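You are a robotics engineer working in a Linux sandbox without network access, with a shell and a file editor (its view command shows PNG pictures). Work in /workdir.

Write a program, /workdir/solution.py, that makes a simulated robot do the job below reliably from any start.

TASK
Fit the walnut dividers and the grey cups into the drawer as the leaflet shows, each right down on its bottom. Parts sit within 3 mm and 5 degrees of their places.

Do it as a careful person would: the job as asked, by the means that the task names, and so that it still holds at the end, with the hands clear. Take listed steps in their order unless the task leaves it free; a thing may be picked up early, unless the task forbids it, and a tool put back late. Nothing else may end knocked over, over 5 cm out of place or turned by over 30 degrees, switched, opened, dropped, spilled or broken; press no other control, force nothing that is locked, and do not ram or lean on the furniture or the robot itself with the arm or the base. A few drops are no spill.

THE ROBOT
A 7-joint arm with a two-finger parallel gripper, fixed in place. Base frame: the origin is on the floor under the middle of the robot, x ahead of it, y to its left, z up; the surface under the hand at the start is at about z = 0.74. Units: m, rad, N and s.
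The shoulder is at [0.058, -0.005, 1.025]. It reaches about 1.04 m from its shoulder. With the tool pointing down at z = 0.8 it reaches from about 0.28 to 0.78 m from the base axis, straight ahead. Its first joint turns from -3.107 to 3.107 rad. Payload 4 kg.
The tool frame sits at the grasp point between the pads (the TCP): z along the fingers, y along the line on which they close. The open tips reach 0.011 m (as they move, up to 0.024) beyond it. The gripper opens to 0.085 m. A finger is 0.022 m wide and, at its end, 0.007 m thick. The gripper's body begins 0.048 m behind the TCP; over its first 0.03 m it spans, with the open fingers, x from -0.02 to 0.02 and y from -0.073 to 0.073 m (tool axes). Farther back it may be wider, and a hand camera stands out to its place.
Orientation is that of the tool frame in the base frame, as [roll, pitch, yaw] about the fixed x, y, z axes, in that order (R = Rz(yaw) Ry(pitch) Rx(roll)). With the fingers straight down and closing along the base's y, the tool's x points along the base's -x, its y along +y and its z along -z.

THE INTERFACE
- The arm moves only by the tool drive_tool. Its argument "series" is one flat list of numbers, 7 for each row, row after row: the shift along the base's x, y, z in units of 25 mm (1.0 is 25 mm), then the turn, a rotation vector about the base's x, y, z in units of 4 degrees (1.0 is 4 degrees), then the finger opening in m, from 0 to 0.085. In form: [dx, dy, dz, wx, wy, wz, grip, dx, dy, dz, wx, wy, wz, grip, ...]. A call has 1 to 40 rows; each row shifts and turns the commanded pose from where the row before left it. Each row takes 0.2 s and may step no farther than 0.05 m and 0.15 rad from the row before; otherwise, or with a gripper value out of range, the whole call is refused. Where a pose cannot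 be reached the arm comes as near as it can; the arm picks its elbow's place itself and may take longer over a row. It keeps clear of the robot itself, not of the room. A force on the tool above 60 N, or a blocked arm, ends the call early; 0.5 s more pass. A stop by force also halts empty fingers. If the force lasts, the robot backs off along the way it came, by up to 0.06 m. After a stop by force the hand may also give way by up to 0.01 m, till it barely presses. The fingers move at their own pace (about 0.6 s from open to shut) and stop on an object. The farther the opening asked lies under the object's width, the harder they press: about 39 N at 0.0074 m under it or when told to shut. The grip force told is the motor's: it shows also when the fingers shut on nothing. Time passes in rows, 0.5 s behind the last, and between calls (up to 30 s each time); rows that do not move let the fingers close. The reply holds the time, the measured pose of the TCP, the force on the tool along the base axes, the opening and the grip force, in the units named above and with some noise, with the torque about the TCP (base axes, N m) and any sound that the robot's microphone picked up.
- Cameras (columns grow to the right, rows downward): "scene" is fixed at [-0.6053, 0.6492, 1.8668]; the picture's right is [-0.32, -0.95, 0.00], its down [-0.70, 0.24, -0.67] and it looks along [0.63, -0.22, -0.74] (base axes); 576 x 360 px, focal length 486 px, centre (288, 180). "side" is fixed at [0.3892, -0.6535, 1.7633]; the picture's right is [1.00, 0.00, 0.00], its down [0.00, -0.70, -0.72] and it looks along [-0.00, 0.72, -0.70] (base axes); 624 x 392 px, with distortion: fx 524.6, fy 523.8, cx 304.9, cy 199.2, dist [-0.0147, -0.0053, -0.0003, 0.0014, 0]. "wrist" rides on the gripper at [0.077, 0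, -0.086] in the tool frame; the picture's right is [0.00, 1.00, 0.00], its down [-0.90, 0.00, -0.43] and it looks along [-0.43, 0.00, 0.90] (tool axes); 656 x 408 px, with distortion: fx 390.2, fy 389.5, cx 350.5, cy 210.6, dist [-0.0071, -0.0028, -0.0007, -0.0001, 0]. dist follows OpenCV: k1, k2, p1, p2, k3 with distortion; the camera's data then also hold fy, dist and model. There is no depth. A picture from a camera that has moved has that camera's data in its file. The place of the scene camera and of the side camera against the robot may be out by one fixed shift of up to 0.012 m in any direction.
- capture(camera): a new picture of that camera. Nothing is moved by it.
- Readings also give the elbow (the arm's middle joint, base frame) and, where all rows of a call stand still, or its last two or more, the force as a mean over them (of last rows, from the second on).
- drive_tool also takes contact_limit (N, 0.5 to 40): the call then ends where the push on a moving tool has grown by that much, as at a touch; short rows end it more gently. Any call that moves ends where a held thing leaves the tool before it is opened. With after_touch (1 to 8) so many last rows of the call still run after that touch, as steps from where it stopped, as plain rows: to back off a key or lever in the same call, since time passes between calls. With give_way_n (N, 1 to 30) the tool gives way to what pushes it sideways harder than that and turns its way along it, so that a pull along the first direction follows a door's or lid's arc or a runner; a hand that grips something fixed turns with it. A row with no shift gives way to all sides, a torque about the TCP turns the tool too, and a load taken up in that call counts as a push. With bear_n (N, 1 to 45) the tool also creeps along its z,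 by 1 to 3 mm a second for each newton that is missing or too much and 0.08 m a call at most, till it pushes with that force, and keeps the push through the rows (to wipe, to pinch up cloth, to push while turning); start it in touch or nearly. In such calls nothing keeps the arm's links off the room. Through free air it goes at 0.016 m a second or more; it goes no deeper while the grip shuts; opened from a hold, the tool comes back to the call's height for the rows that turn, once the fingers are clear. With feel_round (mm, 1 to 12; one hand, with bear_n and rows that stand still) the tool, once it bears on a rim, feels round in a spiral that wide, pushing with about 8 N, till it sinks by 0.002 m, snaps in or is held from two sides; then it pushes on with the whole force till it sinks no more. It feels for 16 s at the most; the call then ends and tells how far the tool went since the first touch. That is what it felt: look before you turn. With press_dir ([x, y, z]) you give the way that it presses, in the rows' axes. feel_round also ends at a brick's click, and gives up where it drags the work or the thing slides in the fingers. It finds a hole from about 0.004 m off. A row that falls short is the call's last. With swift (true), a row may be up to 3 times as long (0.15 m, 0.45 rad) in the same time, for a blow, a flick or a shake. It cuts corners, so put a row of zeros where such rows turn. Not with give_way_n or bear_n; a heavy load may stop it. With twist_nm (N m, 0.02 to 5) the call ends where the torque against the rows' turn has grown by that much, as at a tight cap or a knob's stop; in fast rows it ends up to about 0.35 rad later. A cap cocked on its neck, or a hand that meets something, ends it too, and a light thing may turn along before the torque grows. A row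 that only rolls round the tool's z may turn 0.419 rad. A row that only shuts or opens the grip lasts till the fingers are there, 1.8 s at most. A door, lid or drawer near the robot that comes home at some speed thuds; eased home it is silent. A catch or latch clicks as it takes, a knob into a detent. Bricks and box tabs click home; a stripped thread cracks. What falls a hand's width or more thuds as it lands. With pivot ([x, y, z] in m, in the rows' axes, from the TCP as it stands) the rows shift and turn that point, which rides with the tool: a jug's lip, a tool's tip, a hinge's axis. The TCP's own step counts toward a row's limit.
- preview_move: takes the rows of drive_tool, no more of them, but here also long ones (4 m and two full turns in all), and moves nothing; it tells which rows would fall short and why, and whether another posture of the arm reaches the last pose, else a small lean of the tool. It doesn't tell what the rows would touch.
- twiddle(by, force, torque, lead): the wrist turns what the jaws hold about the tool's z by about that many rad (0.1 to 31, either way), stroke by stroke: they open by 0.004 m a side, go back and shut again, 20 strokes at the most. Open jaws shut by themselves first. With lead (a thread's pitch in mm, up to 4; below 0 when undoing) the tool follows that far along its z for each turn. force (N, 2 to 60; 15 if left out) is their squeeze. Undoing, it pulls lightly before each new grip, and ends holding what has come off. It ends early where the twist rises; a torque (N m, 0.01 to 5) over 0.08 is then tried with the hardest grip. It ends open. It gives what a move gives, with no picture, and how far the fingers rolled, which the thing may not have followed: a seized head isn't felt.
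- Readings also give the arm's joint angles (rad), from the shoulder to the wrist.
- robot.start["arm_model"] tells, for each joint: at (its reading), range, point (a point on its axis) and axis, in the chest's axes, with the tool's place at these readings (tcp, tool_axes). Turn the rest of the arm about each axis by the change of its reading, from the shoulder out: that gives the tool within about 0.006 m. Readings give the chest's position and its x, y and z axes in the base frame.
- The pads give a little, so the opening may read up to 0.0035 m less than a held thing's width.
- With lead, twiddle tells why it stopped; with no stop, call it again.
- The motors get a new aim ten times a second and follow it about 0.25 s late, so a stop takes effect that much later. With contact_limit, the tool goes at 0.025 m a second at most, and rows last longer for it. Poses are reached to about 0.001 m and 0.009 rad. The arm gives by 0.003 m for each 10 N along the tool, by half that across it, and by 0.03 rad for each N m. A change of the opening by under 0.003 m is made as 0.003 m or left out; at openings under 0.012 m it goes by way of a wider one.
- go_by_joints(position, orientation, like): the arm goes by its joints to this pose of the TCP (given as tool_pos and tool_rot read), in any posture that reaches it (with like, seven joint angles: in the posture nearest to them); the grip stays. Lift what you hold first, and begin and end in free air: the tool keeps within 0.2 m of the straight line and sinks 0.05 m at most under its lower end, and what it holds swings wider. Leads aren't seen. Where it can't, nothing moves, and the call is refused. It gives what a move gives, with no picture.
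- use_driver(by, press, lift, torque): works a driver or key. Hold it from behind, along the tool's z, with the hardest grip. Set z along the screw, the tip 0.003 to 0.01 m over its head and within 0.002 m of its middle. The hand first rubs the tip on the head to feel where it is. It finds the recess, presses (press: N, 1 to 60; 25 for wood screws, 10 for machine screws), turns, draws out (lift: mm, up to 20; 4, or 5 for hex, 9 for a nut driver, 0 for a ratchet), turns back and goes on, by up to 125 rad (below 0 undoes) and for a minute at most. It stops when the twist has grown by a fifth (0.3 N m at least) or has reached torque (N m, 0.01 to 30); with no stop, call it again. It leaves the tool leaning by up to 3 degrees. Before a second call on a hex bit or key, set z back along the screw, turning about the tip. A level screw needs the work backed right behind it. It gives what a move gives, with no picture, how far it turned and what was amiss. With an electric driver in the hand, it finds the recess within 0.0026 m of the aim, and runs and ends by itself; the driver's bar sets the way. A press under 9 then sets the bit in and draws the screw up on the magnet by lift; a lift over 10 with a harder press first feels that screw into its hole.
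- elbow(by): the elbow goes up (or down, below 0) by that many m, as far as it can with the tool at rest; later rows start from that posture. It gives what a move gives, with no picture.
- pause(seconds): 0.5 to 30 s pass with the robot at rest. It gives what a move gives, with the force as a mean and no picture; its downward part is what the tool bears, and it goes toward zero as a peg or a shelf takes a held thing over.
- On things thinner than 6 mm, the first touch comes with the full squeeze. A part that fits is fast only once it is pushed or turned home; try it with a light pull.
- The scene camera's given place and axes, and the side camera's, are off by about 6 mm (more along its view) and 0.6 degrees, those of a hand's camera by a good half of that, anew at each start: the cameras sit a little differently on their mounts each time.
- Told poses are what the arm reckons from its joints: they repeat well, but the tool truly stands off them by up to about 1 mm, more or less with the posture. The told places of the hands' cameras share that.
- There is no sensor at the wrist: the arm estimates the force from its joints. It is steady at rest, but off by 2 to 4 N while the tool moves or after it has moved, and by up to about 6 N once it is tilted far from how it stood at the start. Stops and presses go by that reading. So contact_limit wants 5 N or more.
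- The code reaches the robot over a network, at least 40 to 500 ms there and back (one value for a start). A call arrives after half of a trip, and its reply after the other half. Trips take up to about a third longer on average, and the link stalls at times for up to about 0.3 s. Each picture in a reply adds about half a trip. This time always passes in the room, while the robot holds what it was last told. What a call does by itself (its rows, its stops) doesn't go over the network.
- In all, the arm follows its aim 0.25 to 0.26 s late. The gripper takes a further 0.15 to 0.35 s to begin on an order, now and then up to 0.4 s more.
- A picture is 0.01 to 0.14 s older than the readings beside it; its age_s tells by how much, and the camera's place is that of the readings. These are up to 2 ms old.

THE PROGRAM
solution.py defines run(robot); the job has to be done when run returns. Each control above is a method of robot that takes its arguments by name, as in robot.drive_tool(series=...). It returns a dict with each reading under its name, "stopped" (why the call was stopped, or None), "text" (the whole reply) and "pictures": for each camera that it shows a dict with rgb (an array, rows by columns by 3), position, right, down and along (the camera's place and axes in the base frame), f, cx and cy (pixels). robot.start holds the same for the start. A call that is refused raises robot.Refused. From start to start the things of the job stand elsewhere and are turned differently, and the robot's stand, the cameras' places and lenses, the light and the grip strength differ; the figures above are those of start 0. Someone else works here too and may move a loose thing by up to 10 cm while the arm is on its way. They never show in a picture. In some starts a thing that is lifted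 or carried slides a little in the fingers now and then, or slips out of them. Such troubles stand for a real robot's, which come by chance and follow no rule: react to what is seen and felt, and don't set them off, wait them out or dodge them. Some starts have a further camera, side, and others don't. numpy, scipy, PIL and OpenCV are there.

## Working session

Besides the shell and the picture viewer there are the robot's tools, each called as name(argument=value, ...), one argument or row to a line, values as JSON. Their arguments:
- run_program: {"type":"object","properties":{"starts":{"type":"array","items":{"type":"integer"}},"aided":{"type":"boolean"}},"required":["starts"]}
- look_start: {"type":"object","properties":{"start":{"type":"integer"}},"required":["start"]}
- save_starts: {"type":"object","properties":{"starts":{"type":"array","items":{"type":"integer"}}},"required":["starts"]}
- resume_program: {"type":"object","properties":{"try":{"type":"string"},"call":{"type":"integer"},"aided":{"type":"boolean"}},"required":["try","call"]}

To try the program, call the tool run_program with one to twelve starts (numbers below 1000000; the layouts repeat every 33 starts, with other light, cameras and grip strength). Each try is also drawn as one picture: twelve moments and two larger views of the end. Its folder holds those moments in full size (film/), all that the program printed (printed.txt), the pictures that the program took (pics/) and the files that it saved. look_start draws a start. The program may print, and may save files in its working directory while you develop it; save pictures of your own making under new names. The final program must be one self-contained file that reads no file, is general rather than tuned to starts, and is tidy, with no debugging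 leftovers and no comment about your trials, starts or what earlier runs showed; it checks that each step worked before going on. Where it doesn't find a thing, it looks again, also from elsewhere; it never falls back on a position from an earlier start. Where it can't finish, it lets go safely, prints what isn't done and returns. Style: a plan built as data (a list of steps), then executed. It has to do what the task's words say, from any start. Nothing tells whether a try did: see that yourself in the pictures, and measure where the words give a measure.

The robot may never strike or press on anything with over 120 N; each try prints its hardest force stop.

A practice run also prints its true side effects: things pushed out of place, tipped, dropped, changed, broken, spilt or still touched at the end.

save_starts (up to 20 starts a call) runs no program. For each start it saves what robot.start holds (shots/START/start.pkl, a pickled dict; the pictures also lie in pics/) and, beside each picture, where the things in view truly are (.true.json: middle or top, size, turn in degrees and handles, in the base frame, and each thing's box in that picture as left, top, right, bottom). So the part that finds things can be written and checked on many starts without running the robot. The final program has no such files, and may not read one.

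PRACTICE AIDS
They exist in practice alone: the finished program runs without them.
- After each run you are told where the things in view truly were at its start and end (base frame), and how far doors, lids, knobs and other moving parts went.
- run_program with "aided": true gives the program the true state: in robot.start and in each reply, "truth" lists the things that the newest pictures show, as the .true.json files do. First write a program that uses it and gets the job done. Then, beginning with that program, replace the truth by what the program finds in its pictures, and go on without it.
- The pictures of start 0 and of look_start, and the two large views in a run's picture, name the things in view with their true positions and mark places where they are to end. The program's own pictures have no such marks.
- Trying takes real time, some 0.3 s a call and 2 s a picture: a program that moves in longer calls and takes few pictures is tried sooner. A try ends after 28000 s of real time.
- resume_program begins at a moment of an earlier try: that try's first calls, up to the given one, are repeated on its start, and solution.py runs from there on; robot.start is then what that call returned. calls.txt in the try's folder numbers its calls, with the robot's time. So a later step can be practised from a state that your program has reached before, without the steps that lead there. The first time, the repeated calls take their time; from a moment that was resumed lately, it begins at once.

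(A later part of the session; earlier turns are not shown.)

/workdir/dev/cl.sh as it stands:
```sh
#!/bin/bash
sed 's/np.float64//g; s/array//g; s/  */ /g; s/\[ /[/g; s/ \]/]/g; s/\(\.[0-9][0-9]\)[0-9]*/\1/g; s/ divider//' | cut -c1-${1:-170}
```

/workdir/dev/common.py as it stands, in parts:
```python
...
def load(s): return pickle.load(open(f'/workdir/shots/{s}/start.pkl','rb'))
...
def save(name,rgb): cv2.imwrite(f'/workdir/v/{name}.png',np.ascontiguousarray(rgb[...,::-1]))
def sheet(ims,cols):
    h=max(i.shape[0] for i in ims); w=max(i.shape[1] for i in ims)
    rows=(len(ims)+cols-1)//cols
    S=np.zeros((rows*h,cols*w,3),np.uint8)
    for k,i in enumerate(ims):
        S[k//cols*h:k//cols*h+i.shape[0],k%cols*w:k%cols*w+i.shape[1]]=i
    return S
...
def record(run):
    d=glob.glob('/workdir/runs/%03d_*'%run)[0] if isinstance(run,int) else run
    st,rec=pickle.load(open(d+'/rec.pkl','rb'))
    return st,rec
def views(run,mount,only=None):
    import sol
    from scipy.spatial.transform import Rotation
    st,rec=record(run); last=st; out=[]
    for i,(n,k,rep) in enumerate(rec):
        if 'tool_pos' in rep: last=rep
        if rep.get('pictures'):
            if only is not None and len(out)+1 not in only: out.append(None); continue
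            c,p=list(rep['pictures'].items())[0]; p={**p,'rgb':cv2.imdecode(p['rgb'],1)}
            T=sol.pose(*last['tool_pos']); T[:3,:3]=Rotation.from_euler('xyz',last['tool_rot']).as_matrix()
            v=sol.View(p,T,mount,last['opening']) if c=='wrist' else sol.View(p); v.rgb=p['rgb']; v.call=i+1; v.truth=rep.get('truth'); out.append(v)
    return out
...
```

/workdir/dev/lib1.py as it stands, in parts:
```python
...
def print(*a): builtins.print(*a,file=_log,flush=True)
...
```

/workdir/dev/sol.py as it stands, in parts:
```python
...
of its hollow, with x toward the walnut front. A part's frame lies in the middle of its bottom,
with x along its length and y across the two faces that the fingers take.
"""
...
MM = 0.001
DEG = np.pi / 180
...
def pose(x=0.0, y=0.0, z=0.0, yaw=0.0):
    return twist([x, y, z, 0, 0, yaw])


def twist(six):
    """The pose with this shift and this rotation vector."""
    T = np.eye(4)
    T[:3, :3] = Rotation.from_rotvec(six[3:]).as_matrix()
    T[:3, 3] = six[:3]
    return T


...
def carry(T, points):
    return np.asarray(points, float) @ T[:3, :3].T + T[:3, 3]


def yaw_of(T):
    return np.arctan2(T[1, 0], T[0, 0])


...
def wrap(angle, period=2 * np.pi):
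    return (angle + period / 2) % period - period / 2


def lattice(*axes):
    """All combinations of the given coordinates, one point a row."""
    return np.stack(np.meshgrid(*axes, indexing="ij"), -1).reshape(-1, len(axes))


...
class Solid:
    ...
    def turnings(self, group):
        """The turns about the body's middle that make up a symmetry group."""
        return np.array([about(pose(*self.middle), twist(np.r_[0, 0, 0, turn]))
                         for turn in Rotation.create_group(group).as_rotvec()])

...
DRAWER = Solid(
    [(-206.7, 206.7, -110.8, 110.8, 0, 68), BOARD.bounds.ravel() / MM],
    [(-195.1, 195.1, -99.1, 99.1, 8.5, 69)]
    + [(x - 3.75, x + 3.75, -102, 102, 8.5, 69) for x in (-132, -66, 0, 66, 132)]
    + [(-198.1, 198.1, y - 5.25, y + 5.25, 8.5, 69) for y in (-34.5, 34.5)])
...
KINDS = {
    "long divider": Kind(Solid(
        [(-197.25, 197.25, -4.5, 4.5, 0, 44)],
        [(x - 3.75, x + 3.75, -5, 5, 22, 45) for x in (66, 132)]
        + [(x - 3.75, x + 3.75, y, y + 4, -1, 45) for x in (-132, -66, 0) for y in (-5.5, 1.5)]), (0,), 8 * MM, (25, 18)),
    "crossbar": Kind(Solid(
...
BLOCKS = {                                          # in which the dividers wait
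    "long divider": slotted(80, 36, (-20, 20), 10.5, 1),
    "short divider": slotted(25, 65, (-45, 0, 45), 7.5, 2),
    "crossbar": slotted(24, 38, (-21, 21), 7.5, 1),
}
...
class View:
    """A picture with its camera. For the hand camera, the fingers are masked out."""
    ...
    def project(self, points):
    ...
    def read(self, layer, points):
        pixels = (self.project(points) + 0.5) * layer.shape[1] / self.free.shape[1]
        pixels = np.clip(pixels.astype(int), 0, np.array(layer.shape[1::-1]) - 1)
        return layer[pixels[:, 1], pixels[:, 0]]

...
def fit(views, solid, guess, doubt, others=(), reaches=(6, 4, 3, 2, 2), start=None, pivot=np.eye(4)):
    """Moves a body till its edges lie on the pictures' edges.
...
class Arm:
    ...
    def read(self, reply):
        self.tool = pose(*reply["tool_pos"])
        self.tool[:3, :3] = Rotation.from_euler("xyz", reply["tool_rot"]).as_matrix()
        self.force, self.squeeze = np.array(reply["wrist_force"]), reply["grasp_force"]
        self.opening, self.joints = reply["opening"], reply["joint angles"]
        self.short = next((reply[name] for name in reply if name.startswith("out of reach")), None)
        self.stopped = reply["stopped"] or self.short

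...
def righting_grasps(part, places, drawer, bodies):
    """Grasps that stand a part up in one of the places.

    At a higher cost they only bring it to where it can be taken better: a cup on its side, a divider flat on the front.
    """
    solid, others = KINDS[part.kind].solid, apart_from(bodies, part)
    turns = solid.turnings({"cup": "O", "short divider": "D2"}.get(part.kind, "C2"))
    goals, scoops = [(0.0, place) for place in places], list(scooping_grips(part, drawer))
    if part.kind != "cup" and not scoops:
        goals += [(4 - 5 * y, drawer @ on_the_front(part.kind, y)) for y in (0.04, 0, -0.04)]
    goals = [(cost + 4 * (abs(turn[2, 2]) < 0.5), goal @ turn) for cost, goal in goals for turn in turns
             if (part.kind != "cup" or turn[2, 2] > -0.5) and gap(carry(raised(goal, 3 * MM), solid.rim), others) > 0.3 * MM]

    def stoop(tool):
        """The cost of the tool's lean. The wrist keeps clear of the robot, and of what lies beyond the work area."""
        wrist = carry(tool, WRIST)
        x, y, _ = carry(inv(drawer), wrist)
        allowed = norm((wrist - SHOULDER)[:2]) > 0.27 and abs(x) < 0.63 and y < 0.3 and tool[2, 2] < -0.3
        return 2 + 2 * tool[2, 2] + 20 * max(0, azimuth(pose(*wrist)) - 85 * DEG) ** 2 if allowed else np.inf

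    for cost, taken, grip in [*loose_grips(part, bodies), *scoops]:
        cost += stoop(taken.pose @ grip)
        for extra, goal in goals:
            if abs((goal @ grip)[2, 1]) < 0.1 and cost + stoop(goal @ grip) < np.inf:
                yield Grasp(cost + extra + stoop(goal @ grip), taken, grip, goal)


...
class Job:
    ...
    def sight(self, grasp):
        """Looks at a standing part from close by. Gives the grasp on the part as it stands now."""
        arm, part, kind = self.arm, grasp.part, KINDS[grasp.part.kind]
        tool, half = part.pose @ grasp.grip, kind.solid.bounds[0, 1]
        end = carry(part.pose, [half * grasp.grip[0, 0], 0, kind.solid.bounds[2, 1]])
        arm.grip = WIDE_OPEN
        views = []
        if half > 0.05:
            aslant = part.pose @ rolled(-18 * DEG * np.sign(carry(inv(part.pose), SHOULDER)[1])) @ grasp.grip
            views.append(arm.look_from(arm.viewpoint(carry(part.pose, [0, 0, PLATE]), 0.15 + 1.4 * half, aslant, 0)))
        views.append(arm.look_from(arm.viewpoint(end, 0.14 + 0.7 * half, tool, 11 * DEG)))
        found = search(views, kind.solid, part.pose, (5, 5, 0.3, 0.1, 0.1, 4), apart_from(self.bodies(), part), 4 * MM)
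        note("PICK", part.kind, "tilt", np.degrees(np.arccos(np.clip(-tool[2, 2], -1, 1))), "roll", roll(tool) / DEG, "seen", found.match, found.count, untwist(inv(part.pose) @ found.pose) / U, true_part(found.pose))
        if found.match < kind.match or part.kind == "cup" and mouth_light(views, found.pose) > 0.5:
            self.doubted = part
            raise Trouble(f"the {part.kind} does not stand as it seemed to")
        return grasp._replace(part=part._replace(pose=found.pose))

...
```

```bash
cd /workdir/dev; python3 ds.py 033 640 | sed 's/ divider//g; s/does not stand as it seemed to/?stand/g; s/can be taken//g; s/the fingers/f./g'
```

```text
== 033_start34
    #48 m0 drop long
    #152 m4 drop crossbar L0.87(-233,125,3 e0 90/91) w44:0/0F p0=-1 L0.88(211,39,94 e1 90/91) w6:69/0 p0=-1
    #257 m6 drop short
    #384 m12 drop short [#410 the short ?stand] L0.89(420,251,4 e1 90/92) w44:30/31F p0=-1 L0.87(211,40,95 e0 90/89) w6:67/0 p0=1
    #551 m17 drop cup L0.78(-337,215,27 e2 90/90) w57:0/0 p0=-3 L0.62(331,31,26 e2 90/91) w57:40/52 p0=3 [#629 the cup ?stand] L0.61(330,31,25 e2 90/91) w57:50/41 [#673 f. met something beside the cup] L0.63(330,31,26 e2 90/92) w57:20/72 p0=0 [#730 the cup ?stand] L0.64(332,29,26 e2 90/92) w57:45/47 p0=1 [#787 the cup ?stand] L0.58(329,30,26 e2 90/91) w57:40/51 p0=1 [#844 the cup ?stand] L0.66(333,28,26 e2 90/92) w57:55/37 p0=2 [#901 the cup ?stand] L0.65(329,31,25 e3 90/92) w57:50/41 [#943 f. met so
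== 033_start36
    #46 m0 drop long L0.84(-28,131,15 e1 52/55) none drag(115,47) L0.78(-28,133,7 e3 90/90) none drag(123,52,99,41) L0.86(74,179,4 e1 90/90) w44:0/0F p0=-1 L0.92(211,41,96 e1 90/91) w9:70/0 p0=3
    #289 m6 drop crossbar L0.74(-214,25,20 e2 17/25) none nodrag [#331 no crossbar ] L0.73(-214,24,21 e2 17/24) none nodrag [#369 no crossbar ] L0.7(-213,24,20 e3 17/25) none nodrag [#409 no crossbar ] L0.95(-215,25,21 e1 17/18) none nodrag [#449 no crossbar ] L0.74(-213,25,21 e2 17/25) none nodrag [#491 no crossbar ] L0.78(-214,25,21 e2 17/24) none nodrag [#531 no crossbar ] L0.85(-216,25,22 e0 17/18) none nodrag [#571 no crossbar ] L0.73(-214,25,21 e2 17/24) none nodrag [#613 no crossbar ] L0.93(-216,25,22 e0 17/18) none nodrag [#655 no crossbar ] GAVE UP crossbar
    #665 m16 drop short
    #792 m22 drop short L0.94(243,191,3 e0 90/90) w44:0/0F p0=-1 L0.88(211,41,95 e0 90/89) w64:45/46 p0=0
    #937 m26 drop cup L0.27(244,-109,37 e150 0/79) L0.32(243,-111,37 e149 0/75) L0.32(242,-112,36 e150 0/78) [#991 the fallen cup cannot be made out] L0.79(-357,255,26 e2 90/90) w57:45/46 p0=-1 L0.76(391,24,27 e2 90/90) w57:30/59 p0=0
== 033_start38
    #49 m0 drop long [#77 the long ?stand] L0.92(77,164,44 e1 0/0)
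    #187 m5 drop crossbar L0.81(-226,81,12 e1 59/60) none nodrag [#223 no crossbar ] L0.77(-226,81,11 e2 59/60) none nodrag [#261 no crossbar ] L0.8(-226,81,12 e1 59/60) none nodrag [#297 no crossbar ] L0.83(-227,82,12 e0 59/58) none nodrag [#333 no crossbar ] L0.88(-227,82,13 e1 59/58) none nodrag [#369 no crossbar ] L0.81(-227,81,13 e0 59/59) none drag(-7,19) L0.79(-230,82,3 e0 90/91) w44:11/11F p0=-0 L0.85(211,40,94 e1 90/91) w6:70/0 p0=4
    #507 m13 drop short L0.9(427,107,29 e1 0/0) [#561 the short ?stand] L0.89(315,-98,30 e0 4/4) w64:0/0 p0=-0
    #633 m17 SLIP L0.66(41,8,2 e31 90/90) none nodrag L0.79(33,0,5 e28 90/78) none nodrag L0.52(36,3,10 e12 90/109) L0.63(40,-4,14 e9 90/79) none nodrag L0.75(39,0,25 e0 90/90) none nodrag [#765 no short ] L0.72(39,1,25 e1 90/91) none nodrag [#801 no short ] L0.54(38,0,33 e7 90/101) L0.53(39,0,33 e7 90/99) L0.79(39,1,25 e1 90/90) none nodrag [#851 no short ] L0.51(43,5,11 e14 90/101) L0.83(39,1,25 e1 90/90) none nodrag [#897 no short ] L0.65(39,-3,19 e6 90/82) none nodrag [#933 no short ] L0.78(39,1,26 e0 90/90) none nodrag [#969 no short ] L0.79(39,1,25 e1 90/90) none nodrag [#1003 no short ] L0.78(39,0,25 e0 90/89) none nodrag [#1039 no short ] L0.76(38,1,25 e1 90/90) none nodrag [#1075 no short ] w64:11/11 [#1103 f. met something beside the short] GAVE UP short
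    #1122 m31 drop cup L0.61(-348,-102,28 e1 90/89) w57:24/64 p0=-2 [#1192 the cup ?stand] L0.6(-108,194,26 e2 90/91) L0.7(-109,193,27 e1 90/90) w57:0/0 [#1244 f. did not close on the cup] L0.65(-58,161,27 e1 90/91) w57:0/0 p0=-3 L0.78(-330,-24,26 e2 90/91) w57:0/0 p0=-3 L0.8(-331,-24,26 e2 90/90) w58:0/0 p0=-2 L0.64(-331,-24,27 e1 90/90) w58:0/0 p0=-5 L0.76(-330,-24,27 e1 90/90) w57:14/14 p0=-4 L0.68(-330,-24,27 e1 90/90) w57:14/14 p0=-3 L0.75(-330,-24,26 e2 90/90) w58:14/14 p0=-1 [#1422 no cup ] L0.64(-331,-25,27 e1 90/91) w58:14/14 p0=-4 L0.73(-332,-23,26 e2 90/91) w58:14/14 p0=-2 L0.63(-330,-25,27 e1 90/91) w58:14/14 p0=-5 L0.71(-330,-24,26 e2 90/91) w57:0/8 p0=-3 L0.68(-332,-23,27 e2 90/91) w57:11/8 p0=-4 L0.74(-331,-25,26 e2 90/91) w58:0/0 p0=-2 L0.64(-330,-25,27 e1 90/90) w58:0/0 p0=-5 [#1598 no cup ] L0.71(-330,-25,26 e2 90/91) w57:0/0 p0=-3 L0.76(-330,-25,26 e2 90/90) w57:11/11 p0=-3 L0.76(-330,-24,26 e2 90/90) w58:0/8 p0=-1 L0.71(-331,-23,27 e1 90/90) w57:45/45 p0=1
    #1737 m38 drop cup L0.66(-400,249,27 e1 90/91) w57:20/20 p0=-3 L0.73(-330,-24,26 e2 90/90) w57:0/0 p0=-4 L0.74(-330,-24,26 e2 90/90) w58:0/0 p0=-2 L0.62(-331,-24,26 e2 90/90) w58:0/0 p0=-5 L0.76(-331,-24,26 e2 90/90) w57:14/14 p0=-3 L0.74(-330,-24,26 e2 90/91) w57:14/16 p0=-3 L0.67(-332,-24,26 e2 90/90) w58:14/14 p0=-0 [#1913 no cup ] L0.69(-331,-24,27 e1 90/90) w58:14/14 p0=-4 L0.73(-386,-79,26 e2 90/90) w57:0/0 p0=-3 L0.76(-386,-79,27 e1 90/90) w58:0/0 p0=-2 L0.68(-386,-25,27 e1 90/90) w57:0/0 p0=-0 L0.58(-386,-79,27 e1 90/91) w58:0/0 p0=-5 L0.75(-386,-79,26 e2 90/90) w57:14/14 p0=-4 L0.73(-386,-80,26 e2 90/90) w57:14/14 p0=-3 [#2085 no cup ] L0.73(-386,-79,26 e2 90/90) w58:14/14 p0=0 L0.64(-386,-80,27 e1 90/90) w58:14/14 p0=-4 L0.63(-332,-23,26 e2 90/90) w58:14/14
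    #2166 m41 SLIP L0.67(-342,-3,27 e1 90/90) w57:30/59 p0=0 [#2216 the cup ?stand] L0.6(-385,-83,28 e-1 ) w58:14/14 p0=-1 L0.65(-330,-25,27 e2 180/91) w57:45/46 p0=0 [#2294 the cup ?stand] L0.71(-331,-25,27 e1 90/90) w57:60/31 p0=-1
== 033_start39
    #46 m0 drop long L0.76(102,140,30 e1 56/57) none nodrag L0.81(101,139,31 e1 56/57) none drag(-59,128,-49,105) L0.85(104,142,20 e0 102/102) none drag(-59,128,-48,105) L0.82(65,227,5 e1 90/90) w44:0/0F p0=-1 L0.83(211,41,96 e0 90/92) w9:70/0 p0=-0 [#299 the crossbar does not go in] p0=0 [#349 the crossbar does not go in] p0=0 [#400 the crossbar does not go in] p0=0 [#451 the crossbar does not go in] p0=0 [#501 the crossbar does not go in] p0=1 [#551 the crossbar does not go in] p0=0 [#601 the crossbar does not go in] p0=0 [#651 the crossbar does not go in] p0=0 [#701 the crossbar does not go in] p0=-0 [#751 the crossbar does not go in] GAVE UP crossbar p0=0
    #771 m6 drop crossbar [#839 the crossbar does not go in] p0=-0 [#889 the crossbar does not go in] p0=-0 [#939 the crossbar does not go in] p0=0 [#989 the crossbar does not go in] p0=0 [#1039 the crossbar does not go in] p0=-0 [#1090 the crossbar does not go in] p0=0 [#1140 the crossbar does not go in] p0=-0 [#1191 the crossbar does not go in] p0=0 [#1242 the crossbar does not go in] GAVE UP crossbar p0=0
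    #1260 m8 drop short [#1356 the short is not right down in its place] L0.54(-170,-55,53 e65 91/89) L0.64(-170,-58,54 e68 91/89) none drag(20,-1) L0.56(-150,-70,46 e71 80/82) L0.65(-150,-70,45 e72 80/81) w44:8/18F p0=-0 L0.63(211,40,94 e71 90/88) w6:66/0 p0=5 [#1500 the short has moved in f.] p0=-1 [#1557 the short is not right down in its place] L0.56(-114,1,10 e20 91/98) L0.46(-114,1,9 e21 91/110) L0.52(-116,2,23 e6 91/95) [#1613 the fallen short cannot be made out] L0.61(-117,2,23 e6 91/89) L0.59(-117,2,24 e5 91/84) L0.54(-119,6,12 e18 91/91) [#1669 the fallen short cannot be made out] L0.63(-118,2,30 e1 91/95) w44:8/23F p0=-4 L0.46(197,117,77 e29 126/48) L0.42(197,114,85 e36 126/53) L0.54(193,168,52 e28 126/53) [#1744 the fallen short cannot be made out] L0.52(194,154,61 e11 126/126) L0.62(194,150,64 e6 126/126) L0.69(194,147,65 e3 126/127) w6:42/22 p0=3 [#1825 the short has moved in f.] p0=-7 [#1872 the short is not right down in its place] L0.77(-132,-68,75 e70 180/1) [#1951 the short is not right down in its place] L1.0(194,56,17 e26 90/72) none nodrag [#2006 the short has moved in f.] GAVE UP short p0=25 p1=25 p-1=25 p2=24 p-2=24 p3=24 p-3=24 p4=24 p-4=24 p5=24 p-5=24 p0=24 [#2083 the short does not go in] p0=0 [#2131 the short does not go in] p0=-0 [#2186 the short is not right down in its place] L0.86(427,172,3 e1 90/90) w64:45/45 p0=0 [#2276 the short has moved in f.] p0=-2 [#2300 the short has moved in f.] p0=-7 [#2333 the short does not go in] p0=-7 [#2381 the short does not go in] p0=-0 [#2429 the short does not go in] p0=0 [#2477 the short does not go in] p0=-0 [#2525 the short does not go in] GAVE UP short p0=-0
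    #2583 m23 drop short [#2652 the short does not go in] p0=-0 [#2703 the short does not go in] p0=0 [#2754 the short does not go in] p0=0 [#2805 the short does not go in] p0=0 [#2856 the short does not go in] p0=-0 [#2907 the short does not go in] p0=-0 [#2958 the short does not go in] p0=0 [#3009 the short does not go in] p0=-0 [#3060 the short does not go in] GAVE UP short p0=0
    #3120 m27 drop cup L0.71(-356,165,27 e1 90/90) w57:0/0 p0=-2 L0.67(441,-80,27 e1 90/90) w57:0/0 p0=-4 L0.64(442,-79,27 e1 90/91) w58:0/0 p0=-2 L0.57(441,-79,27 e1 90/92) w58:0/0 p0=-5 L0.7(387,-79,27 e1 90/91) w57:0/0 p0=-4 L0.64(441,-79,27 e2 90/90) w57:14/14 p0=-4 L0.66(442,-79,27 e1 90/91) w57:14/16 p0=-2 [#3289 no cup ] L0.61(387,-78,26 e2 90/90) w58:0/0 p0=-2 L0.65(442,-80,27 e2 90/91) w58:14/14 p0=-4 L0.59(442,-78,27 e1 90/90) w58:14/14 p0=-1 L0.63(442,-79,27 e1 90/90) w58:14/14 p0=-6 L0.76(441,-80,27 e1 90/90) w58:14/16 p0=-2 L0.69(440,-80,27 e1 90/90) w57:0/0 p0=-2 L0.69(440,-80,28 e0 90/90) w58:0/0 p0=-5 [#3474
== 033_start41
    #48 m0 drop long L0.6(12,123,6 e16 30/96) L0.85(12,131,20 e0 30/31) none nodrag L0.86(12,132,20 e1 30/31) none drag(-58,129,-47,105) L0.62(12,131,7 e12 44/101) none nodrag [#154 no long ] L0.74(12,135,18 e0 44/135) none drag(18,49) L0.89(11,144,5 e0 90/91) none nodrag [#227 no long ] L0.86(11,144,6 e2 90/94) none nodrag [#261 no long ] L0.87(11,143,5 e1 90/92) none nodrag [#297 no long ] L0.93(11,144,4 e0 90/91) none nodrag [#333 no long ] L0.88(11,144,5 e1 90/93) none nodrag [#367 no long ] L0.9(12,144,4 e1 90/92
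== 033_start42
    #50 m0 drop long L0.79(-19,132,11 e2 64/72) none nodrag L0.85(-18,132,12 e0 67/66) none drag(20,48) L0.87(-1,181,5 e1 90/89) none drag(57,119) L0.86(40,264,5 e2 90/90) none nodrag [#198 no long ] L0.86(40,265,5 e1 90/90) none nodrag [#236 no long ] L0.85(39,265,4 e1 90/92) none nodrag [#272 no long ] L0.88(40,265,4 e1 90/88) none nodrag [#310 no long ] L0.83(40,264,5 e2 90/90) none nodrag [#348 no long ] L0.87(40,264,5 e1 90/90) none nodrag [#384 no long ] L0.88(40,265,4 e1 90/88) none nodrag [#424 no long
```

```bash
cd /workdir/dev; cat > t34.py <<'E'
from common import *
import os,re
tot=0
for d in sorted(glob.glob('/workdir/runs/0[123]*')):
    if not os.path.exists(d+'/log.txt') or not os.path.exists(d+'/rec.pkl'): continue
    L=open(d+'/log.txt').read().split('\n'); shuts=sum(' shut ' in l for l in L); tot+=shuts
    idx=[int(l.split()[0][1:]) for l in L if '!!' in l and 'left the tool' in l]
    if not idx: continue
    st,rec=record(d)
    for i in idx:
        sh=[l for l in L if ' shut ' in l and int(l.split()[0][1:])<=i][-1]; j=int(sh.split()[0][1:])
        a,b=rec[j-1][2],rec[i-1][2]; p=np.array(b['tool_pos'])-a['tool_pos']
        print(d[14:],'w',sh.split()[3],'calls+%d'%(i-j),re.findall(r'row \d+',b['stopped'])[0],'of',len(rec[i-1][1]['series'])//7,'dt %.1f'%(b['t']-a['t']),'up %.0f aside %.0f'%(p[2]*1e3,np.hypot(*p[:2])*1e3),'nth',sum(' shut ' in l and int(l.split()[0][1:])<=i for l in L),'of',shuts)
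print(tot)
E
python3 t34.py
```

```text
012_start4 w 22.9 calls+1 row 3 of 8 dt 1.4 up -18 aside 4 nth 7 of 13
021_start19 w 8.8 calls+1 row 8 of 8 dt 2.8 up 60 aside 1 nth 1 of 1
024_start11 w 57.2 calls+32 row 8 of 18 dt 42.5 up 104 aside 288 nth 13 of 13
024_start13 w 6.0 calls+2 row 1 of 16 dt 2.8 up 63 aside 1 nth 10 of 10
027_start23 w 56.7 calls+2 row 6 of 19 dt 4.2 up 118 aside 127 nth 12 of 15
028_start23 w 56.7 calls+2 row 1 of 19 dt 2.8 up 61 aside 1 nth 4 of 4
029_start33 w 6.0 calls+1 row 8 of 8 dt 2.4 up 60 aside 0 nth 9 of 10
031_start37 w 43.9 calls+4 row 13 of 16 dt 9.7 up 147 aside 222 nth 2 of 5
032_start38 w 8.7 calls+1 row 8 of 8 dt 2.0 up 53 aside 1 nth 2 of 2
033_start38 w 6.0 calls+2 row 13 of 17 dt 5.5 up 120 aside 376 nth 13 of 62
033_start38 w 57.9 calls+1 row 8 of 8 dt 2.5 up 60 aside 1 nth 57 of 62
704
```

```bash
cd /workdir/dev; grep -e 'LOCATED cup' -e 'PICK cup' -e RIGHT ../runs/033_start34/log.txt | sed -n '5,16p' | ./cl.sh 150; python3 - <<'E'
from common import *
d='/workdir/runs/033_start34'
P=[list(x[2]['pictures'].values())[0]['rgb'] for x in record(d)[1] if x[2].get('pictures')]
L=[int(l.split()[1][1:]) for l in open(d+'/log.txt') if 'LOCATED cup' in l][1:4]
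ims=[]
for p in L:
  for n in (p-2,p-1,p):
    im=cv2.imdecode(P[n-1],1)[40:290,200:500]; ims.append(cv2.putText(im.copy(),str(n),(5,15),0,0.5,(255,0,0),1))
save('a2',sheet(ims,3))
E
```

```text
#506 p134 PICK cup tilt 0.18 roll 33.75 seen 0.68 368 [-2.13 0.72 -0.57 -0.01 -0.04 -0.91] TRUE squar d=[0.5 0.1 8.1] tilt 0/0 z [0. 58.]
#526 p138 PICK cup tilt 0.37 roll 19.26 seen 0.69 369 [-1.57 0.44 -0.02 -0.03 -0.08 -0.3] TRUE squar d=[0.2 0.2 8.7] tilt 0/0 z [0. 58.]
#546 p142 PICK cup tilt 16.18 roll 38.61 seen 0.67 414 [1.61 2.53 -0.66 0.09 -0.11 -0.61] TRUE squar d=[-0.1 -0.4 7.5] tilt 0/0 z [0. 58.]
#593 p157 LOCATED cup 0.78 TRUE squar d=[1.5 0.2 -0.2] tilt 90/90 z [0. 57.]
#593 p157 RIGHT 3 ((4.27), (56.80), ([0.01, 0.09, -1.]), ([0.08, 0.01, -1.]), ([312.4 , 6.95, 29.]))
#612 p161 LOCATED cup 0.62 TRUE squar d=[-0.2 -2. 0.] tilt 90/91 z [0. 57.]
#612 p161 RIGHT 3 ((1.50), (56.8), ([0.1 , -0.64, -0.77]), ([-0.11, 0.77, -0.62]), ([330., 30., 0.]))
#629 p163 PICK cup tilt 0.0 roll 0.0 seen 0.35 368 [0.02 0.58 -0.81 -0.01 0.01 2.37] TRUE squar d=[-0.1 -0.2 6.8] tilt 90/0 z [0. 57.]
#671 p178 LOCATED cup 0.61 TRUE squar d=[-0.3 -2.5 -0.7] tilt 90/91 z [0. 57.]
#671 p178 RIGHT 3 ((1.78), (56.79), ([0.13, -0.76, -0.64]), ([-0.09, 0.66, -0.75]), ([330., 30., 0.]))
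#715 p193 LOCATED cup 0.63 TRUE squar d=[-0.3 -1.8 -0.5] tilt 90/92 z [0. 57.]
#715 p193 RIGHT 3 ((1.94), (56.79), ([0.06, -0.34, -0.94]), ([-0.13, 0.94, -0.31]), ([330., 30., 0.]))
```

View /workdir/v/a2.png

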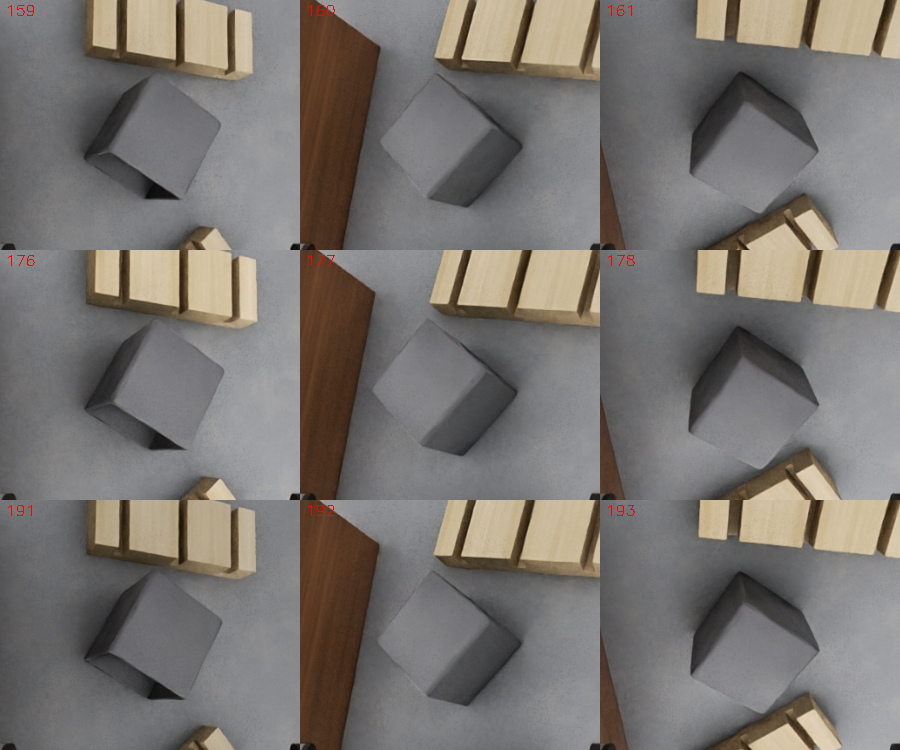

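```bash
cd /workdir/dev; cat > t35.py <<'E'
from common import *
import sol,sys,re
from sol import *
sol.note=lambda *a:None
S=KINDS['cup'].solid; C=pose(*S.middle); out=[]
for run,step in (('033_start34',2),('033_start36',1),('033_start38',6),('033_start39',6),('032_start41',1),('032_start39',4),('032_start34',4)):
    d='/workdir/runs/'+run; L=open(d+'/log.txt').read().split('\n'); marks=pickle.load(open(d+'/marks.pkl','rb'))
    idx=[i for i,l in enumerate(L) if 'LOCATED cup' in l][::step]
    ps=[int(L[i].split()[1][1:]) for i in idx]
    V=views(d,marks[-1][2]['mount'],{p-k for p in ps for k in range(3)})
    for i,p in zip(idx,ps):
        call=int(L[i].split()[0][1:]); m=[m for m in marks if m[0]<=call][-1]
        six=np.array(re.findall(r'\[([^\]]*)\]',L[i-1])[-1].split(),float)*U
        T=m[1]['drawer']@twist(six)@inv(C); vs=V[p-3:p]
        tr=min(vs[-1].truth,key=lambda t:norm(carry(T,S.middle)-t['centre']))
        for v in vs: v.truth=None
        out.append((run,p,vs,T,tr))
pickle.dump([(r,p,[{**v.__dict__,'image':None} for v in vs],T,tr) for r,p,vs,T,tr in out],open('/tmp/cups.pkl','wb')); print(len(out))
E
python3 t35.py; cat > t36.py <<'E'
from common import *
import sol
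from sol import *
S=KINDS['cup'].solid; C=pose(*S.middle)
def cases():
    for r,p,ds,T,tr in pickle.load(open('/tmp/cups.pkl','rb')):
        vs=[]
        for x in ds:
            v=View.__new__(View); v.__dict__.update(x); v.image=cv2.GaussianBlur(v.rgb.astype(np.float32),(0,0),.7); vs.append(v)
        yield r,p,vs,T,tr
if __name__=='__main__':
  for r,p,vs,T,tr in cases():
    hy={}
    for G in T@S.turnings('T'): hy.setdefault(tuple(G[:3,2].round(1)+0),G)
    res=[]
    for G in hy.values():
        f=fit(vs,S,G,(4,4,4,8,4,4),[],(5,3,2),pivot=C); res.append((f.count*(f.match-.3),f.match,f.count,G[2,2],np.degrees(np.arctan2(G[1,2],G[0,2]))))
    res.sort(reverse=True)
    print(r[2:],p,'tilt',tr['tilt'],'yaw',tr['yaw'],' | '.join('%3.0f %.2f %s'%(a,b,'up' if z>.7 else 'dn' if z<-.7 else '%4.0f'%y) for a,b,c,z,y in res[:4]))
E
python3 t36.py
```

```text
28
3_start34 157 tilt 90 yaw 83.0 232 0.79   84 | 227 0.78 dn | 224 0.78  -96 | 192 0.75   -6
3_start34 178 tilt 90 yaw -81.0 176 0.66 dn | 153 0.61  -81 | 153 0.61 -171 | 152 0.62    9
3_start34 210 tilt 90 yaw -172.0 193 0.69 dn | 170 0.65 -173 | 162 0.62  -83 | 159 0.63    7
3_start34 244 tilt 90 yaw 5.0 198 0.69 dn | 187 0.67 -174 | 158 0.63    6 | 158 0.61  -84
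3_start34 276 tilt 90 yaw -82.0 186 0.67 dn | 184 0.67    8 | 172 0.65 -172 | 145 0.59  -82
3_start36 295 tilt 0 yaw -5.0  -2 0.30  -68 | -11 0.28   22 | -16 0.27 dn | -17 0.27 -158
3_start36 298 tilt 0 yaw -5.0  -7 0.28 dn | -10 0.28  111 | -14 0.27 -159 | -15 0.27   21
3_start36 301 tilt 0 yaw -5.0  -3 0.29   21 |  -8 0.28 -159 | -12 0.27  -69 | -25 0.24 dn
3_start36 316 tilt 90 yaw 40.0 244 0.83 dn | 219 0.58 up | 207 0.76  130 | 183 0.69   40
3_start36 320 tilt 90 yaw 113.0 207 0.75 -157 | 179 0.70   23 | 179 0.70 dn | 152 0.49 up
3_start38 409 tilt 90 yaw -46.0 177 0.68  134 | 159 0.61  -46 | 158 0.65   44 | 155 0.62 -136
3_start38 460 tilt 90 yaw -94.0 225 0.77 dn | 201 0.72   85 | 176 0.51 up | 169 0.65  175
3_start38 496 tilt 90 yaw -94.0 230 0.78 dn | 228 0.78   86 | 192 0.53 up | 187 0.74  -94
3_start38 532 tilt 90 yaw -5.0 213 0.75 dn | 190 0.70  175 | 173 0.66   85 | 165 0.50 up
3_start38 573 tilt 90 yaw -94.0 225 0.77 dn | 216 0.75   86 | 197 0.54 up | 162 0.68  -94
3_start38 609 tilt 90 yaw -176.0 215 0.73 -176 | 172 0.70    4 | 166 0.65 dn | 147 0.59  -86
3_start38 645 tilt 90 yaw -86.0 203 0.72 dn | 202 0.73   94 | 190 0.69 -176 | 187 0.70  -86
3_start39 765 tilt 90 yaw 106.0 181 0.72  106 | 167 0.67  -74 | 160 0.65 dn | 147 0.63   16
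3_start39 789 tilt 90 yaw -4.0 186 0.67 dn | 173 0.66  176 | 162 0.49 up | 151 0.60  -94
3_start39 825 tilt 90 yaw 86.0 219 0.76  -94 | 210 0.74 dn | 201 0.73   86 | 199 0.71  176
3_start39 861 tilt 90 yaw 176.0 198 0.71  176 | 176 0.69   -4 | 176 0.65 dn | 157 0.61  -94
3_start39 897 tilt 90 yaw -179.0 169 0.65 dn | 161 0.64 -178 | 149 0.63    2 | 127 0.58   92
2_start41 257 tilt 90 yaw -79.0 225 0.71 -170 | 195 0.69   10 | 195 0.52 up | 156 0.60  -80
2_start41 272 tilt 180 yaw -30.0 212 0.75 dn | 171 0.69   60 | 164 0.68  -30 | 161 0.66  150
2_start39 223 tilt 90 yaw -81.0 185 0.74  100 | 178 0.74  -80 | 167 0.70 dn | 127 0.62   10
2_start39 275 tilt 90 yaw -81.0 188 0.74  100 | 166 0.70  -80 | 145 0.65 dn | 135 0.64 -170
2_start34 217 tilt 90 yaw 87.0 198 0.75   85 | 183 0.73  -95 | 180 0.67   -5 | 146 0.63 dn
2_start34 251 tilt 90 yaw 85.0 179 0.72  -96 | 179 0.71   84 | 179 0.67   -6 | 170 0.68 dn
```

```bash
cd /workdir/dev; cat > t37.py <<'E'
from t36 import *
rows=[]
def patch(v,G,h=28):
    g=np.arange(-h,h+.1,1); P=carry(G,lattice(g,g,[58])*MM); px=v.project(P).reshape(len(g),len(g),2).astype(np.float32)
    return cv2.remap(v.image,px,None,cv2.INTER_LINEAR)
for r,p,vs,T,tr in cases():
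    if tr['tilt']==0: continue
    hy={}
    for G in T@S.turnings('T'):
        if abs(G[2,2])<.5: hy.setdefault(tuple(G[:3,2].round(1)+0),G)
    ims=[]
    for G in sorted(hy.values(),key=lambda G:np.arctan2(G[1,2],G[0,2])):
        c=[(lambda e:e@G[:3,2]/norm(e))(v.camera[:3,3]-carry(G,[0,0,.058])) for v in vs]; k=int(np.argmax(c))
        im=np.clip(patch(vs[k],G)*1.5,0,255).astype(np.uint8)*(c[k]>.05); im=cv2.resize(im.astype(np.uint8),None,fx=1.4,fy=1.4)
        ims.append(cv2.putText(im,'%d'%(c[k]*100),(2,10),0,.35,(255,0,0),1))
    rows.append(np.pad(np.hstack(ims),((0,4),(0,12),(0,0))))
save('a2',sheet(rows,4))
E
python3 t37.py
```

```text
(no output)
```

View /workdir/v/a2.png

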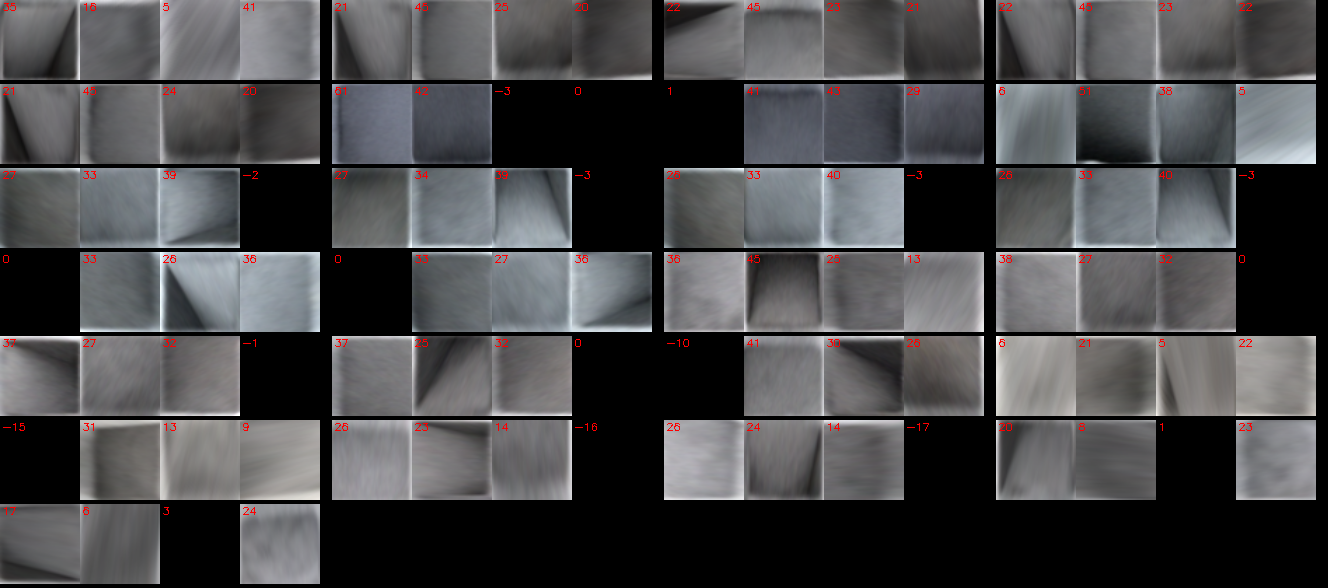

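```bash
cd /workdir/dev; cat > t38.py <<'E'
from t36 import *
def rough(v,G,h=24):
    g=np.arange(-h,h+1,4); P=carry(G,lattice(g,g,[58])*MM)
    x=np.log(v.read(v.image,P).mean(1)+6).reshape(len(g),-1)
    return (x-x.mean(0)-x.mean(1)[:,None]).std()
for r,p,vs,T,tr in cases():
    if tr['tilt']==0: continue
    hy={}
    for G in T@S.turnings('T'):
        if G[2,2]>-.5: hy.setdefault(tuple(G[:3,2].round(1)+0),G)
    o=[]
    for G in sorted(hy.values(),key=lambda G:np.arctan2(G[1,2],G[0,2])+9*(G[2,2]>.5)):
        c=[(lambda e:e@G[:3,2]/norm(e))(v.camera[:3,3]-carry(G,[0,0,.058])) for v in vs]
        o.append('%-14s'%','.join('%.0f@%.0f'%(rough(v,G)*1000,k*100) for v,k in zip(vs,c) if k>.1) if G[2,2]<.5 else '%.0f'%max(rough(v,G)*1000 for v in vs))
    print(r[2:],p,*o)
E
python3 t38.py
```

```text
3_start34 157 166@36         49@17,38@15                   21@41          12
3_start34 178 164@22         43@45          72@25          61@15,67@20    17
3_start34 210 213@23         50@45          64@23          74@13,58@21    17
3_start34 244 176@23         35@45          69@23          74@12,56@22    16
3_start34 276 233@22         34@46          68@24          74@14,51@20    16
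3_start36 316 44@61          35@43,30@25                                  15
3_start36 320                35@42          37@43          37@30,76@13    17
3_start38 409                94@52          89@38                         13
3_start38 460 51@15,44@28    31@33          85@40                         14
3_start38 496 50@15,54@28    28@34          106@40                        13
3_start38 532 51@15,41@26    35@34          30@41                         15
3_start38 573 50@15,46@27    34@33          87@41                         15
3_start38 609                47@33          86@14,218@27   24@37          13
3_start38 645                42@33          31@14,30@28    112@37         18
3_start39 765 42@36          116@45         50@26          32@14          14
3_start39 789 31@38          45@12,55@28    41@32                         18
3_start39 825 138@37         63@12,36@27    29@33                         19
3_start39 861 31@38          121@11,166@26  38@32                         18
3_start39 897                33@41          168@31         48@11,58@27    15
2_start41 257                47@21                         31@23          16
2_start41 272                68@19,84@32    59@13,41@11                   13
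2_start39 223 29@26          82@24          47@15                         12
2_start39 275 31@26          105@25         37@15                         13
2_start34 217 97@20                                        37@24          12
2_start34 251 113@18                                       48@25          11
```

```bash
cd /workdir/dev; python3 - <<'E'
s=open('t38.py').read()
s=s.replace("g=np.arange(-h,h+1,4)","g=np.arange(-23.5,24)").replace(".reshape(len(g),-1)",".reshape(8,6,8,6).mean((1,3))")
open('t38.py','w').write(s)
E
python3 t38.py
```

```text
3_start34 157 136@36         31@17,27@15                   17@41          8
3_start34 178 142@22         25@45          37@25          53@15,49@20    12
3_start34 210 194@23         31@45          47@23          59@13,41@21    14
3_start34 244 154@23         26@45          49@23          57@12,39@22    11
3_start34 276 185@22         22@46          37@24          59@14,42@20    12
3_start36 316 20@61          23@43,20@25                                  10
3_start36 320                19@42          26@43          22@30,57@13    13
3_start38 409                72@52          66@38                         7
3_start38 460 41@15,35@28    21@33          60@40                         11
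3_start38 496 42@15,42@28    17@34          79@40                         11
3_start38 532 41@15,24@26    19@34          22@41                         10
3_start38 573 38@15,34@27    21@33          68@41                         10
3_start38 609                31@33          77@14,200@27   16@37          10
3_start38 645                36@33          21@14,20@28    87@37          12
3_start39 765 31@36          61@45          34@26          22@14          8
3_start39 789 20@38          35@12,38@28    28@32                         13
3_start39 825 106@37         51@12,23@27    19@33                         15
3_start39 861 18@38          98@11,144@26   21@32                         8
3_start39 897                18@41          144@31         37@11,41@27    11
2_start41 257                30@21                         22@23          11
2_start41 272                37@19,50@32    38@13,32@11                   11
2_start39 223 20@26          55@24          35@15                         9
2_start39 275 22@26          69@25          25@15                         7
2_start34 217 79@20                                        30@24          8
2_start34 251 90@18                                        39@25          8
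```

```bash
cd /workdir/dev; sed -n '/DROPPED long/,/PRESS/p' ../runs/033_start39/log.txt | grep -e fallen -e 'PICK' -e RIGHT | ./cl.sh 150; cat > t39.py <<'E'
# margins between the flips of located dividers
from common import *
import sol,sys,re
from sol import *
out=[]
for d in sorted(glob.glob('/workdir/runs/03[23]*')):
    L=open(d+'/log.txt').read().split('\n'); marks=pickle.load(open(d+'/marks.pkl','rb'))
    idx=[]; last=None
    for i,l in enumerate(L):
        if 'LOCATED long' in l or 'LOCATED cross' in l:
            six=np.array(re.findall(r'\[([^\]]*)\]',L[i-1])[-1].split(),float)
            if last is None or norm(six[:3]-last)>8: idx.append((i,six*U))
            last=six[:3]
    ps=[int(L[i].split()[1][1:]) for i,_ in idx]
    V=views(d,marks[-1][2]['mount'],{p-k for p in ps for k in range(3)})
    for (i,six),p in zip(idx,ps):
        call=int(L[i].split()[0][1:]); m=[m for m in marks if m[0]<=call][-1]; kind='long divider' if 'LOCATED long' in L[i] else 'crossbar'
        S=KINDS[kind].solid; T=m[1]['drawer']@twist(six)@inv(pose(*S.middle)); vs=V[p-3:p]
        tr=min(vs[-1].truth,key=lambda t:norm(carry(T,S.middle)-t['centre'])+(kind[:4] not in t['name']))
        for v in vs: v.truth=None
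        st=m[1]; bodies=[(DRAWER,st['drawer'])]+[(BLOCKS[k].solid,P) for k,P in st['blocks']]+[(KINDS[k].solid,P) for k,P in st['parts'] if norm((P-T)[:3,3])>.03]
        out.append((d[-10:],p,kind,[{**v.__dict__,'image':None} for v in vs],T,tr,[(s.bounds,P) for s,P in bodies]))
pickle.dump(out,open('/tmp/flips.pkl','wb')); print(len(out))
E
python3 t39.py; cat > t40.py <<'E'
from common import *
import sol
from sol import *
ALL=[DRAWER]+[b.solid for b in BLOCKS.values()]+[k.solid for k in KINDS.values()]
def cases():
    for r,p,kind,ds,T,tr,bs in pickle.load(open('/tmp/flips.pkl','rb')):
        vs=[]
        for x in ds:
            v=View.__new__(View); v.__dict__.update(x); v.image=cv2.GaussianBlur(v.rgb.astype(np.float32),(0,0),.7); vs.append(v)
        yield r,p,kind,vs,T,tr,[(next(s for s in ALL if np.allclose(s.bounds,b)),P) for b,P in bs]
if __name__=='__main__':
  for r,p,kind,vs,T,tr,bodies in cases():
    S=KINDS[kind].solid; C=pose(*S.middle)
    print(r,p,kind[:4],'err %2.0f'%(norm(carry(T,S.middle)-tr['centre'])*1e3),'tilt',tr['tilt'],'%.0f'%np.degrees(np.arccos(T[2,2])),'dyaw %4.0f'%(wrap(tr['yaw']*DEG-yaw_of(T))/DEG),np.array([fit(vs,S,G,(4,4,4,8,4,4),bodies,(7,5,3,2),pivot=C).match for G in T@S.turnings('D2')]))
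E
python3 t40.py
```

```text
#76 p29 fallen long 0.55 730 [473.84] [100.84 137.48 33.03 -110.81 -5.36 -2.83]
#86 p32 fallen long 0.76 932 [294.26] [101.65 139.65 30.42 56.93 -3.66 4.75]
#86 p32 RIGHT 2 None
#92 p34 PICK long tilt 0.08 roll 91.03 seen 0.96 429 [0.14 -0.28 0.17 -0.08 0.11 0.11] TRUE long d=[0.7 0.1 -0.2] tilt 0/0 z [8. 52.]
52
32_start34 46 long err  1 tilt 0 0 dyaw   -0 [0.96 0.92 0.92 0.91]
32_start34 71 cros err  0 tilt 82 81 dyaw -159 [0.96 0.96 0.74 0.73]
32_start34 75 cros err  1 tilt 90 90 dyaw   80 [0.83 0.83 0.66 0.66]
32_start35 30 long err  2 tilt 90 89 dyaw    0 [0.8  0.78 0.65 0.79]
32_start35 43 long err  1 tilt 90 87 dyaw   -0 [0.78 0.75 0.73 0.74]
32_start35 47 long err  1 tilt 90 90 dyaw   -0 [0.92 0.82 0.82 0.81]
32_start35 77 cros err  1 tilt 90 91 dyaw   91 [0.76 0.76 0.58 0.58]
32_start35 90 cros err  1 tilt 90 90 dyaw  -90 [0.81 0.81 0.61 0.61]
32_start35 94 cros err  1 tilt 90 92 dyaw   78 [0.82 0.82 0.63 0.63]
32_start38 42 long err  0 tilt 0 0 dyaw   -0 [0.94 0.89 0.9  0.89]
32_start38 92 long err  1 tilt 0 0 dyaw   -0 [0.92 0.88 0.87 0.88]
32_start38 117 long err  1 tilt 0 0 dyaw   -0 [0.91 0.86 0.87 0.84]
32_start38 142 long err  0 tilt 0 0 dyaw    0 [0.92 0.89 0.87 0.86]
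32_start39 42 long err  1 tilt 0 0 dyaw   -0 [0.87 0.86 0.86 0.83]
32_start39 71 cros err  1 tilt 44 44 dyaw  -90 [0.91 0.91 0.7  0.69]
32_start41 30 long err 13 tilt 33 110 dyaw -180 [0.61 0.61 0.55 0.55]
32_start41 72 long err  0 tilt 33 32 dyaw    0 [0.85 0.79 0.79 0.79]
32_start41 85 long err  2 tilt 90 92 dyaw    0 [0.84 0.82 0.76 0.79]
32_start41 98 long err  1 tilt 90 92 dyaw   -0 [0.87 0.84 0.78 0.82]
32_start41 111 long err  1 tilt 90 92 dyaw   -0 [0.87 0.77 0.72 0.75]
32_start41 124 long err  1 tilt 90 92 dyaw   -0 [0.85 0.77 0.69 0.71]
32_start41 141 long err  1 tilt 90 92 dyaw    0 [0.91 0.82 0.81 0.81]
32_start41 166 cros err  1 tilt 91 91 dyaw   -1 [0.88 0.88 0.61 0.61]
32_start41 170 cros err  1 tilt 90 92 dyaw -101 [0.78 0.78 0.62 0.62]
32_start42 30 long err  1 tilt 90 88 dyaw    0 [0.85 0.8  0.78 0.81]
32_start42 141 long err  1 tilt 90 90 dyaw   -0 [0.91 0.82 0.79 0.81]
32_start42 154 long err  1 tilt 90 90 dyaw    0 [0.84 0.75 0.74 0.73]
32_start42 167 long err  2 tilt 90 89 dyaw -180 [0.85 0.86 0.82 0.79]
32_start42 171 long err 65 tilt 90 90 dyaw    0 [0.85 0.8  0.74 0.81]
32_start42 174 long err  1 tilt 90 91 dyaw    0 [0.93 0.87 0.82 0.82]
33_start34 58 cros err  1 tilt 90 91 dyaw   91 [0.87 0.87 0.57 0.57]
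33_start34 62 cros err  1 tilt 90 91 dyaw  -98 [0.81 0.81 0.62 0.62]
33_start36 32 long err  2 tilt 52 55 dyaw   -0 [0.84 0.77 0.76 0.79]
33_start36 62 long err  1 tilt 90 90 dyaw    0 [0.8  0.78 0.71 0.75]
33_start36 66 long err  1 tilt 90 91 dyaw    0 [0.92 0.81 0.84 0.81]
33_start36 97 cros err  3 tilt 17 25 dyaw   90 [0.75 0.75 0.59 0.59]
33_start38 44 long err  1 tilt 0 0 dyaw    0 [0.91 0.89 0.88 0.89]
33_start38 74 cros err  1 tilt 59 60 dyaw   90 [0.79 0.78 0.6  0.6 ]
33_start38 164 cros err  1 tilt 90 91 dyaw  -90 [0.78 0.78 0.6  0.6 ]
33_start38 168 cros err  1 tilt 90 91 dyaw   73 [0.83 0.83 0.62 0.62]
33_start39 32 long err  2 tilt 56 57 dyaw   -0 [0.74 0.69 0.71 0.72]
33_start39 54 long err  1 tilt 102 102 dyaw   -0 [0.85 0.81 0.76 0.8 ]
33_start39 69 long err  1 tilt 90 90 dyaw  180 [0.84 0.81 0.82 0.86]
33_start39 73 long err  1 tilt 90 92 dyaw  180 [0.83 0.78 0.81 0.86]
33_start41 32 long err 17 tilt 30 96 dyaw    0 [0.6  0.65 0.63 0.58]
33_start41 35 long err  1 tilt 30 31 dyaw    0 [0.85 0.77 0.79 0.79]
33_start41 57 long err 12 tilt 44 101 dyaw  180 [0.61 0.59 0.57 0.57]
33_start41 72 long err  0 tilt 44 135 dyaw    0 [0.73 0.76 0.8  0.74]
33_start41 87 long err  1 tilt 90 91 dyaw    0 [0.88 0.85 0.81 0.83]
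33_start42 32 long err  2 tilt 64 72 dyaw -180 [0.8  0.8  0.77 0.77]
33_start42 54 long err  1 tilt 90 89 dyaw    1 [0.88 0.82 0.76 0.76]
33_start42 69 long err  2 tilt 90 90 dyaw -180 [0.86 0.79 0.83 0.87]
```

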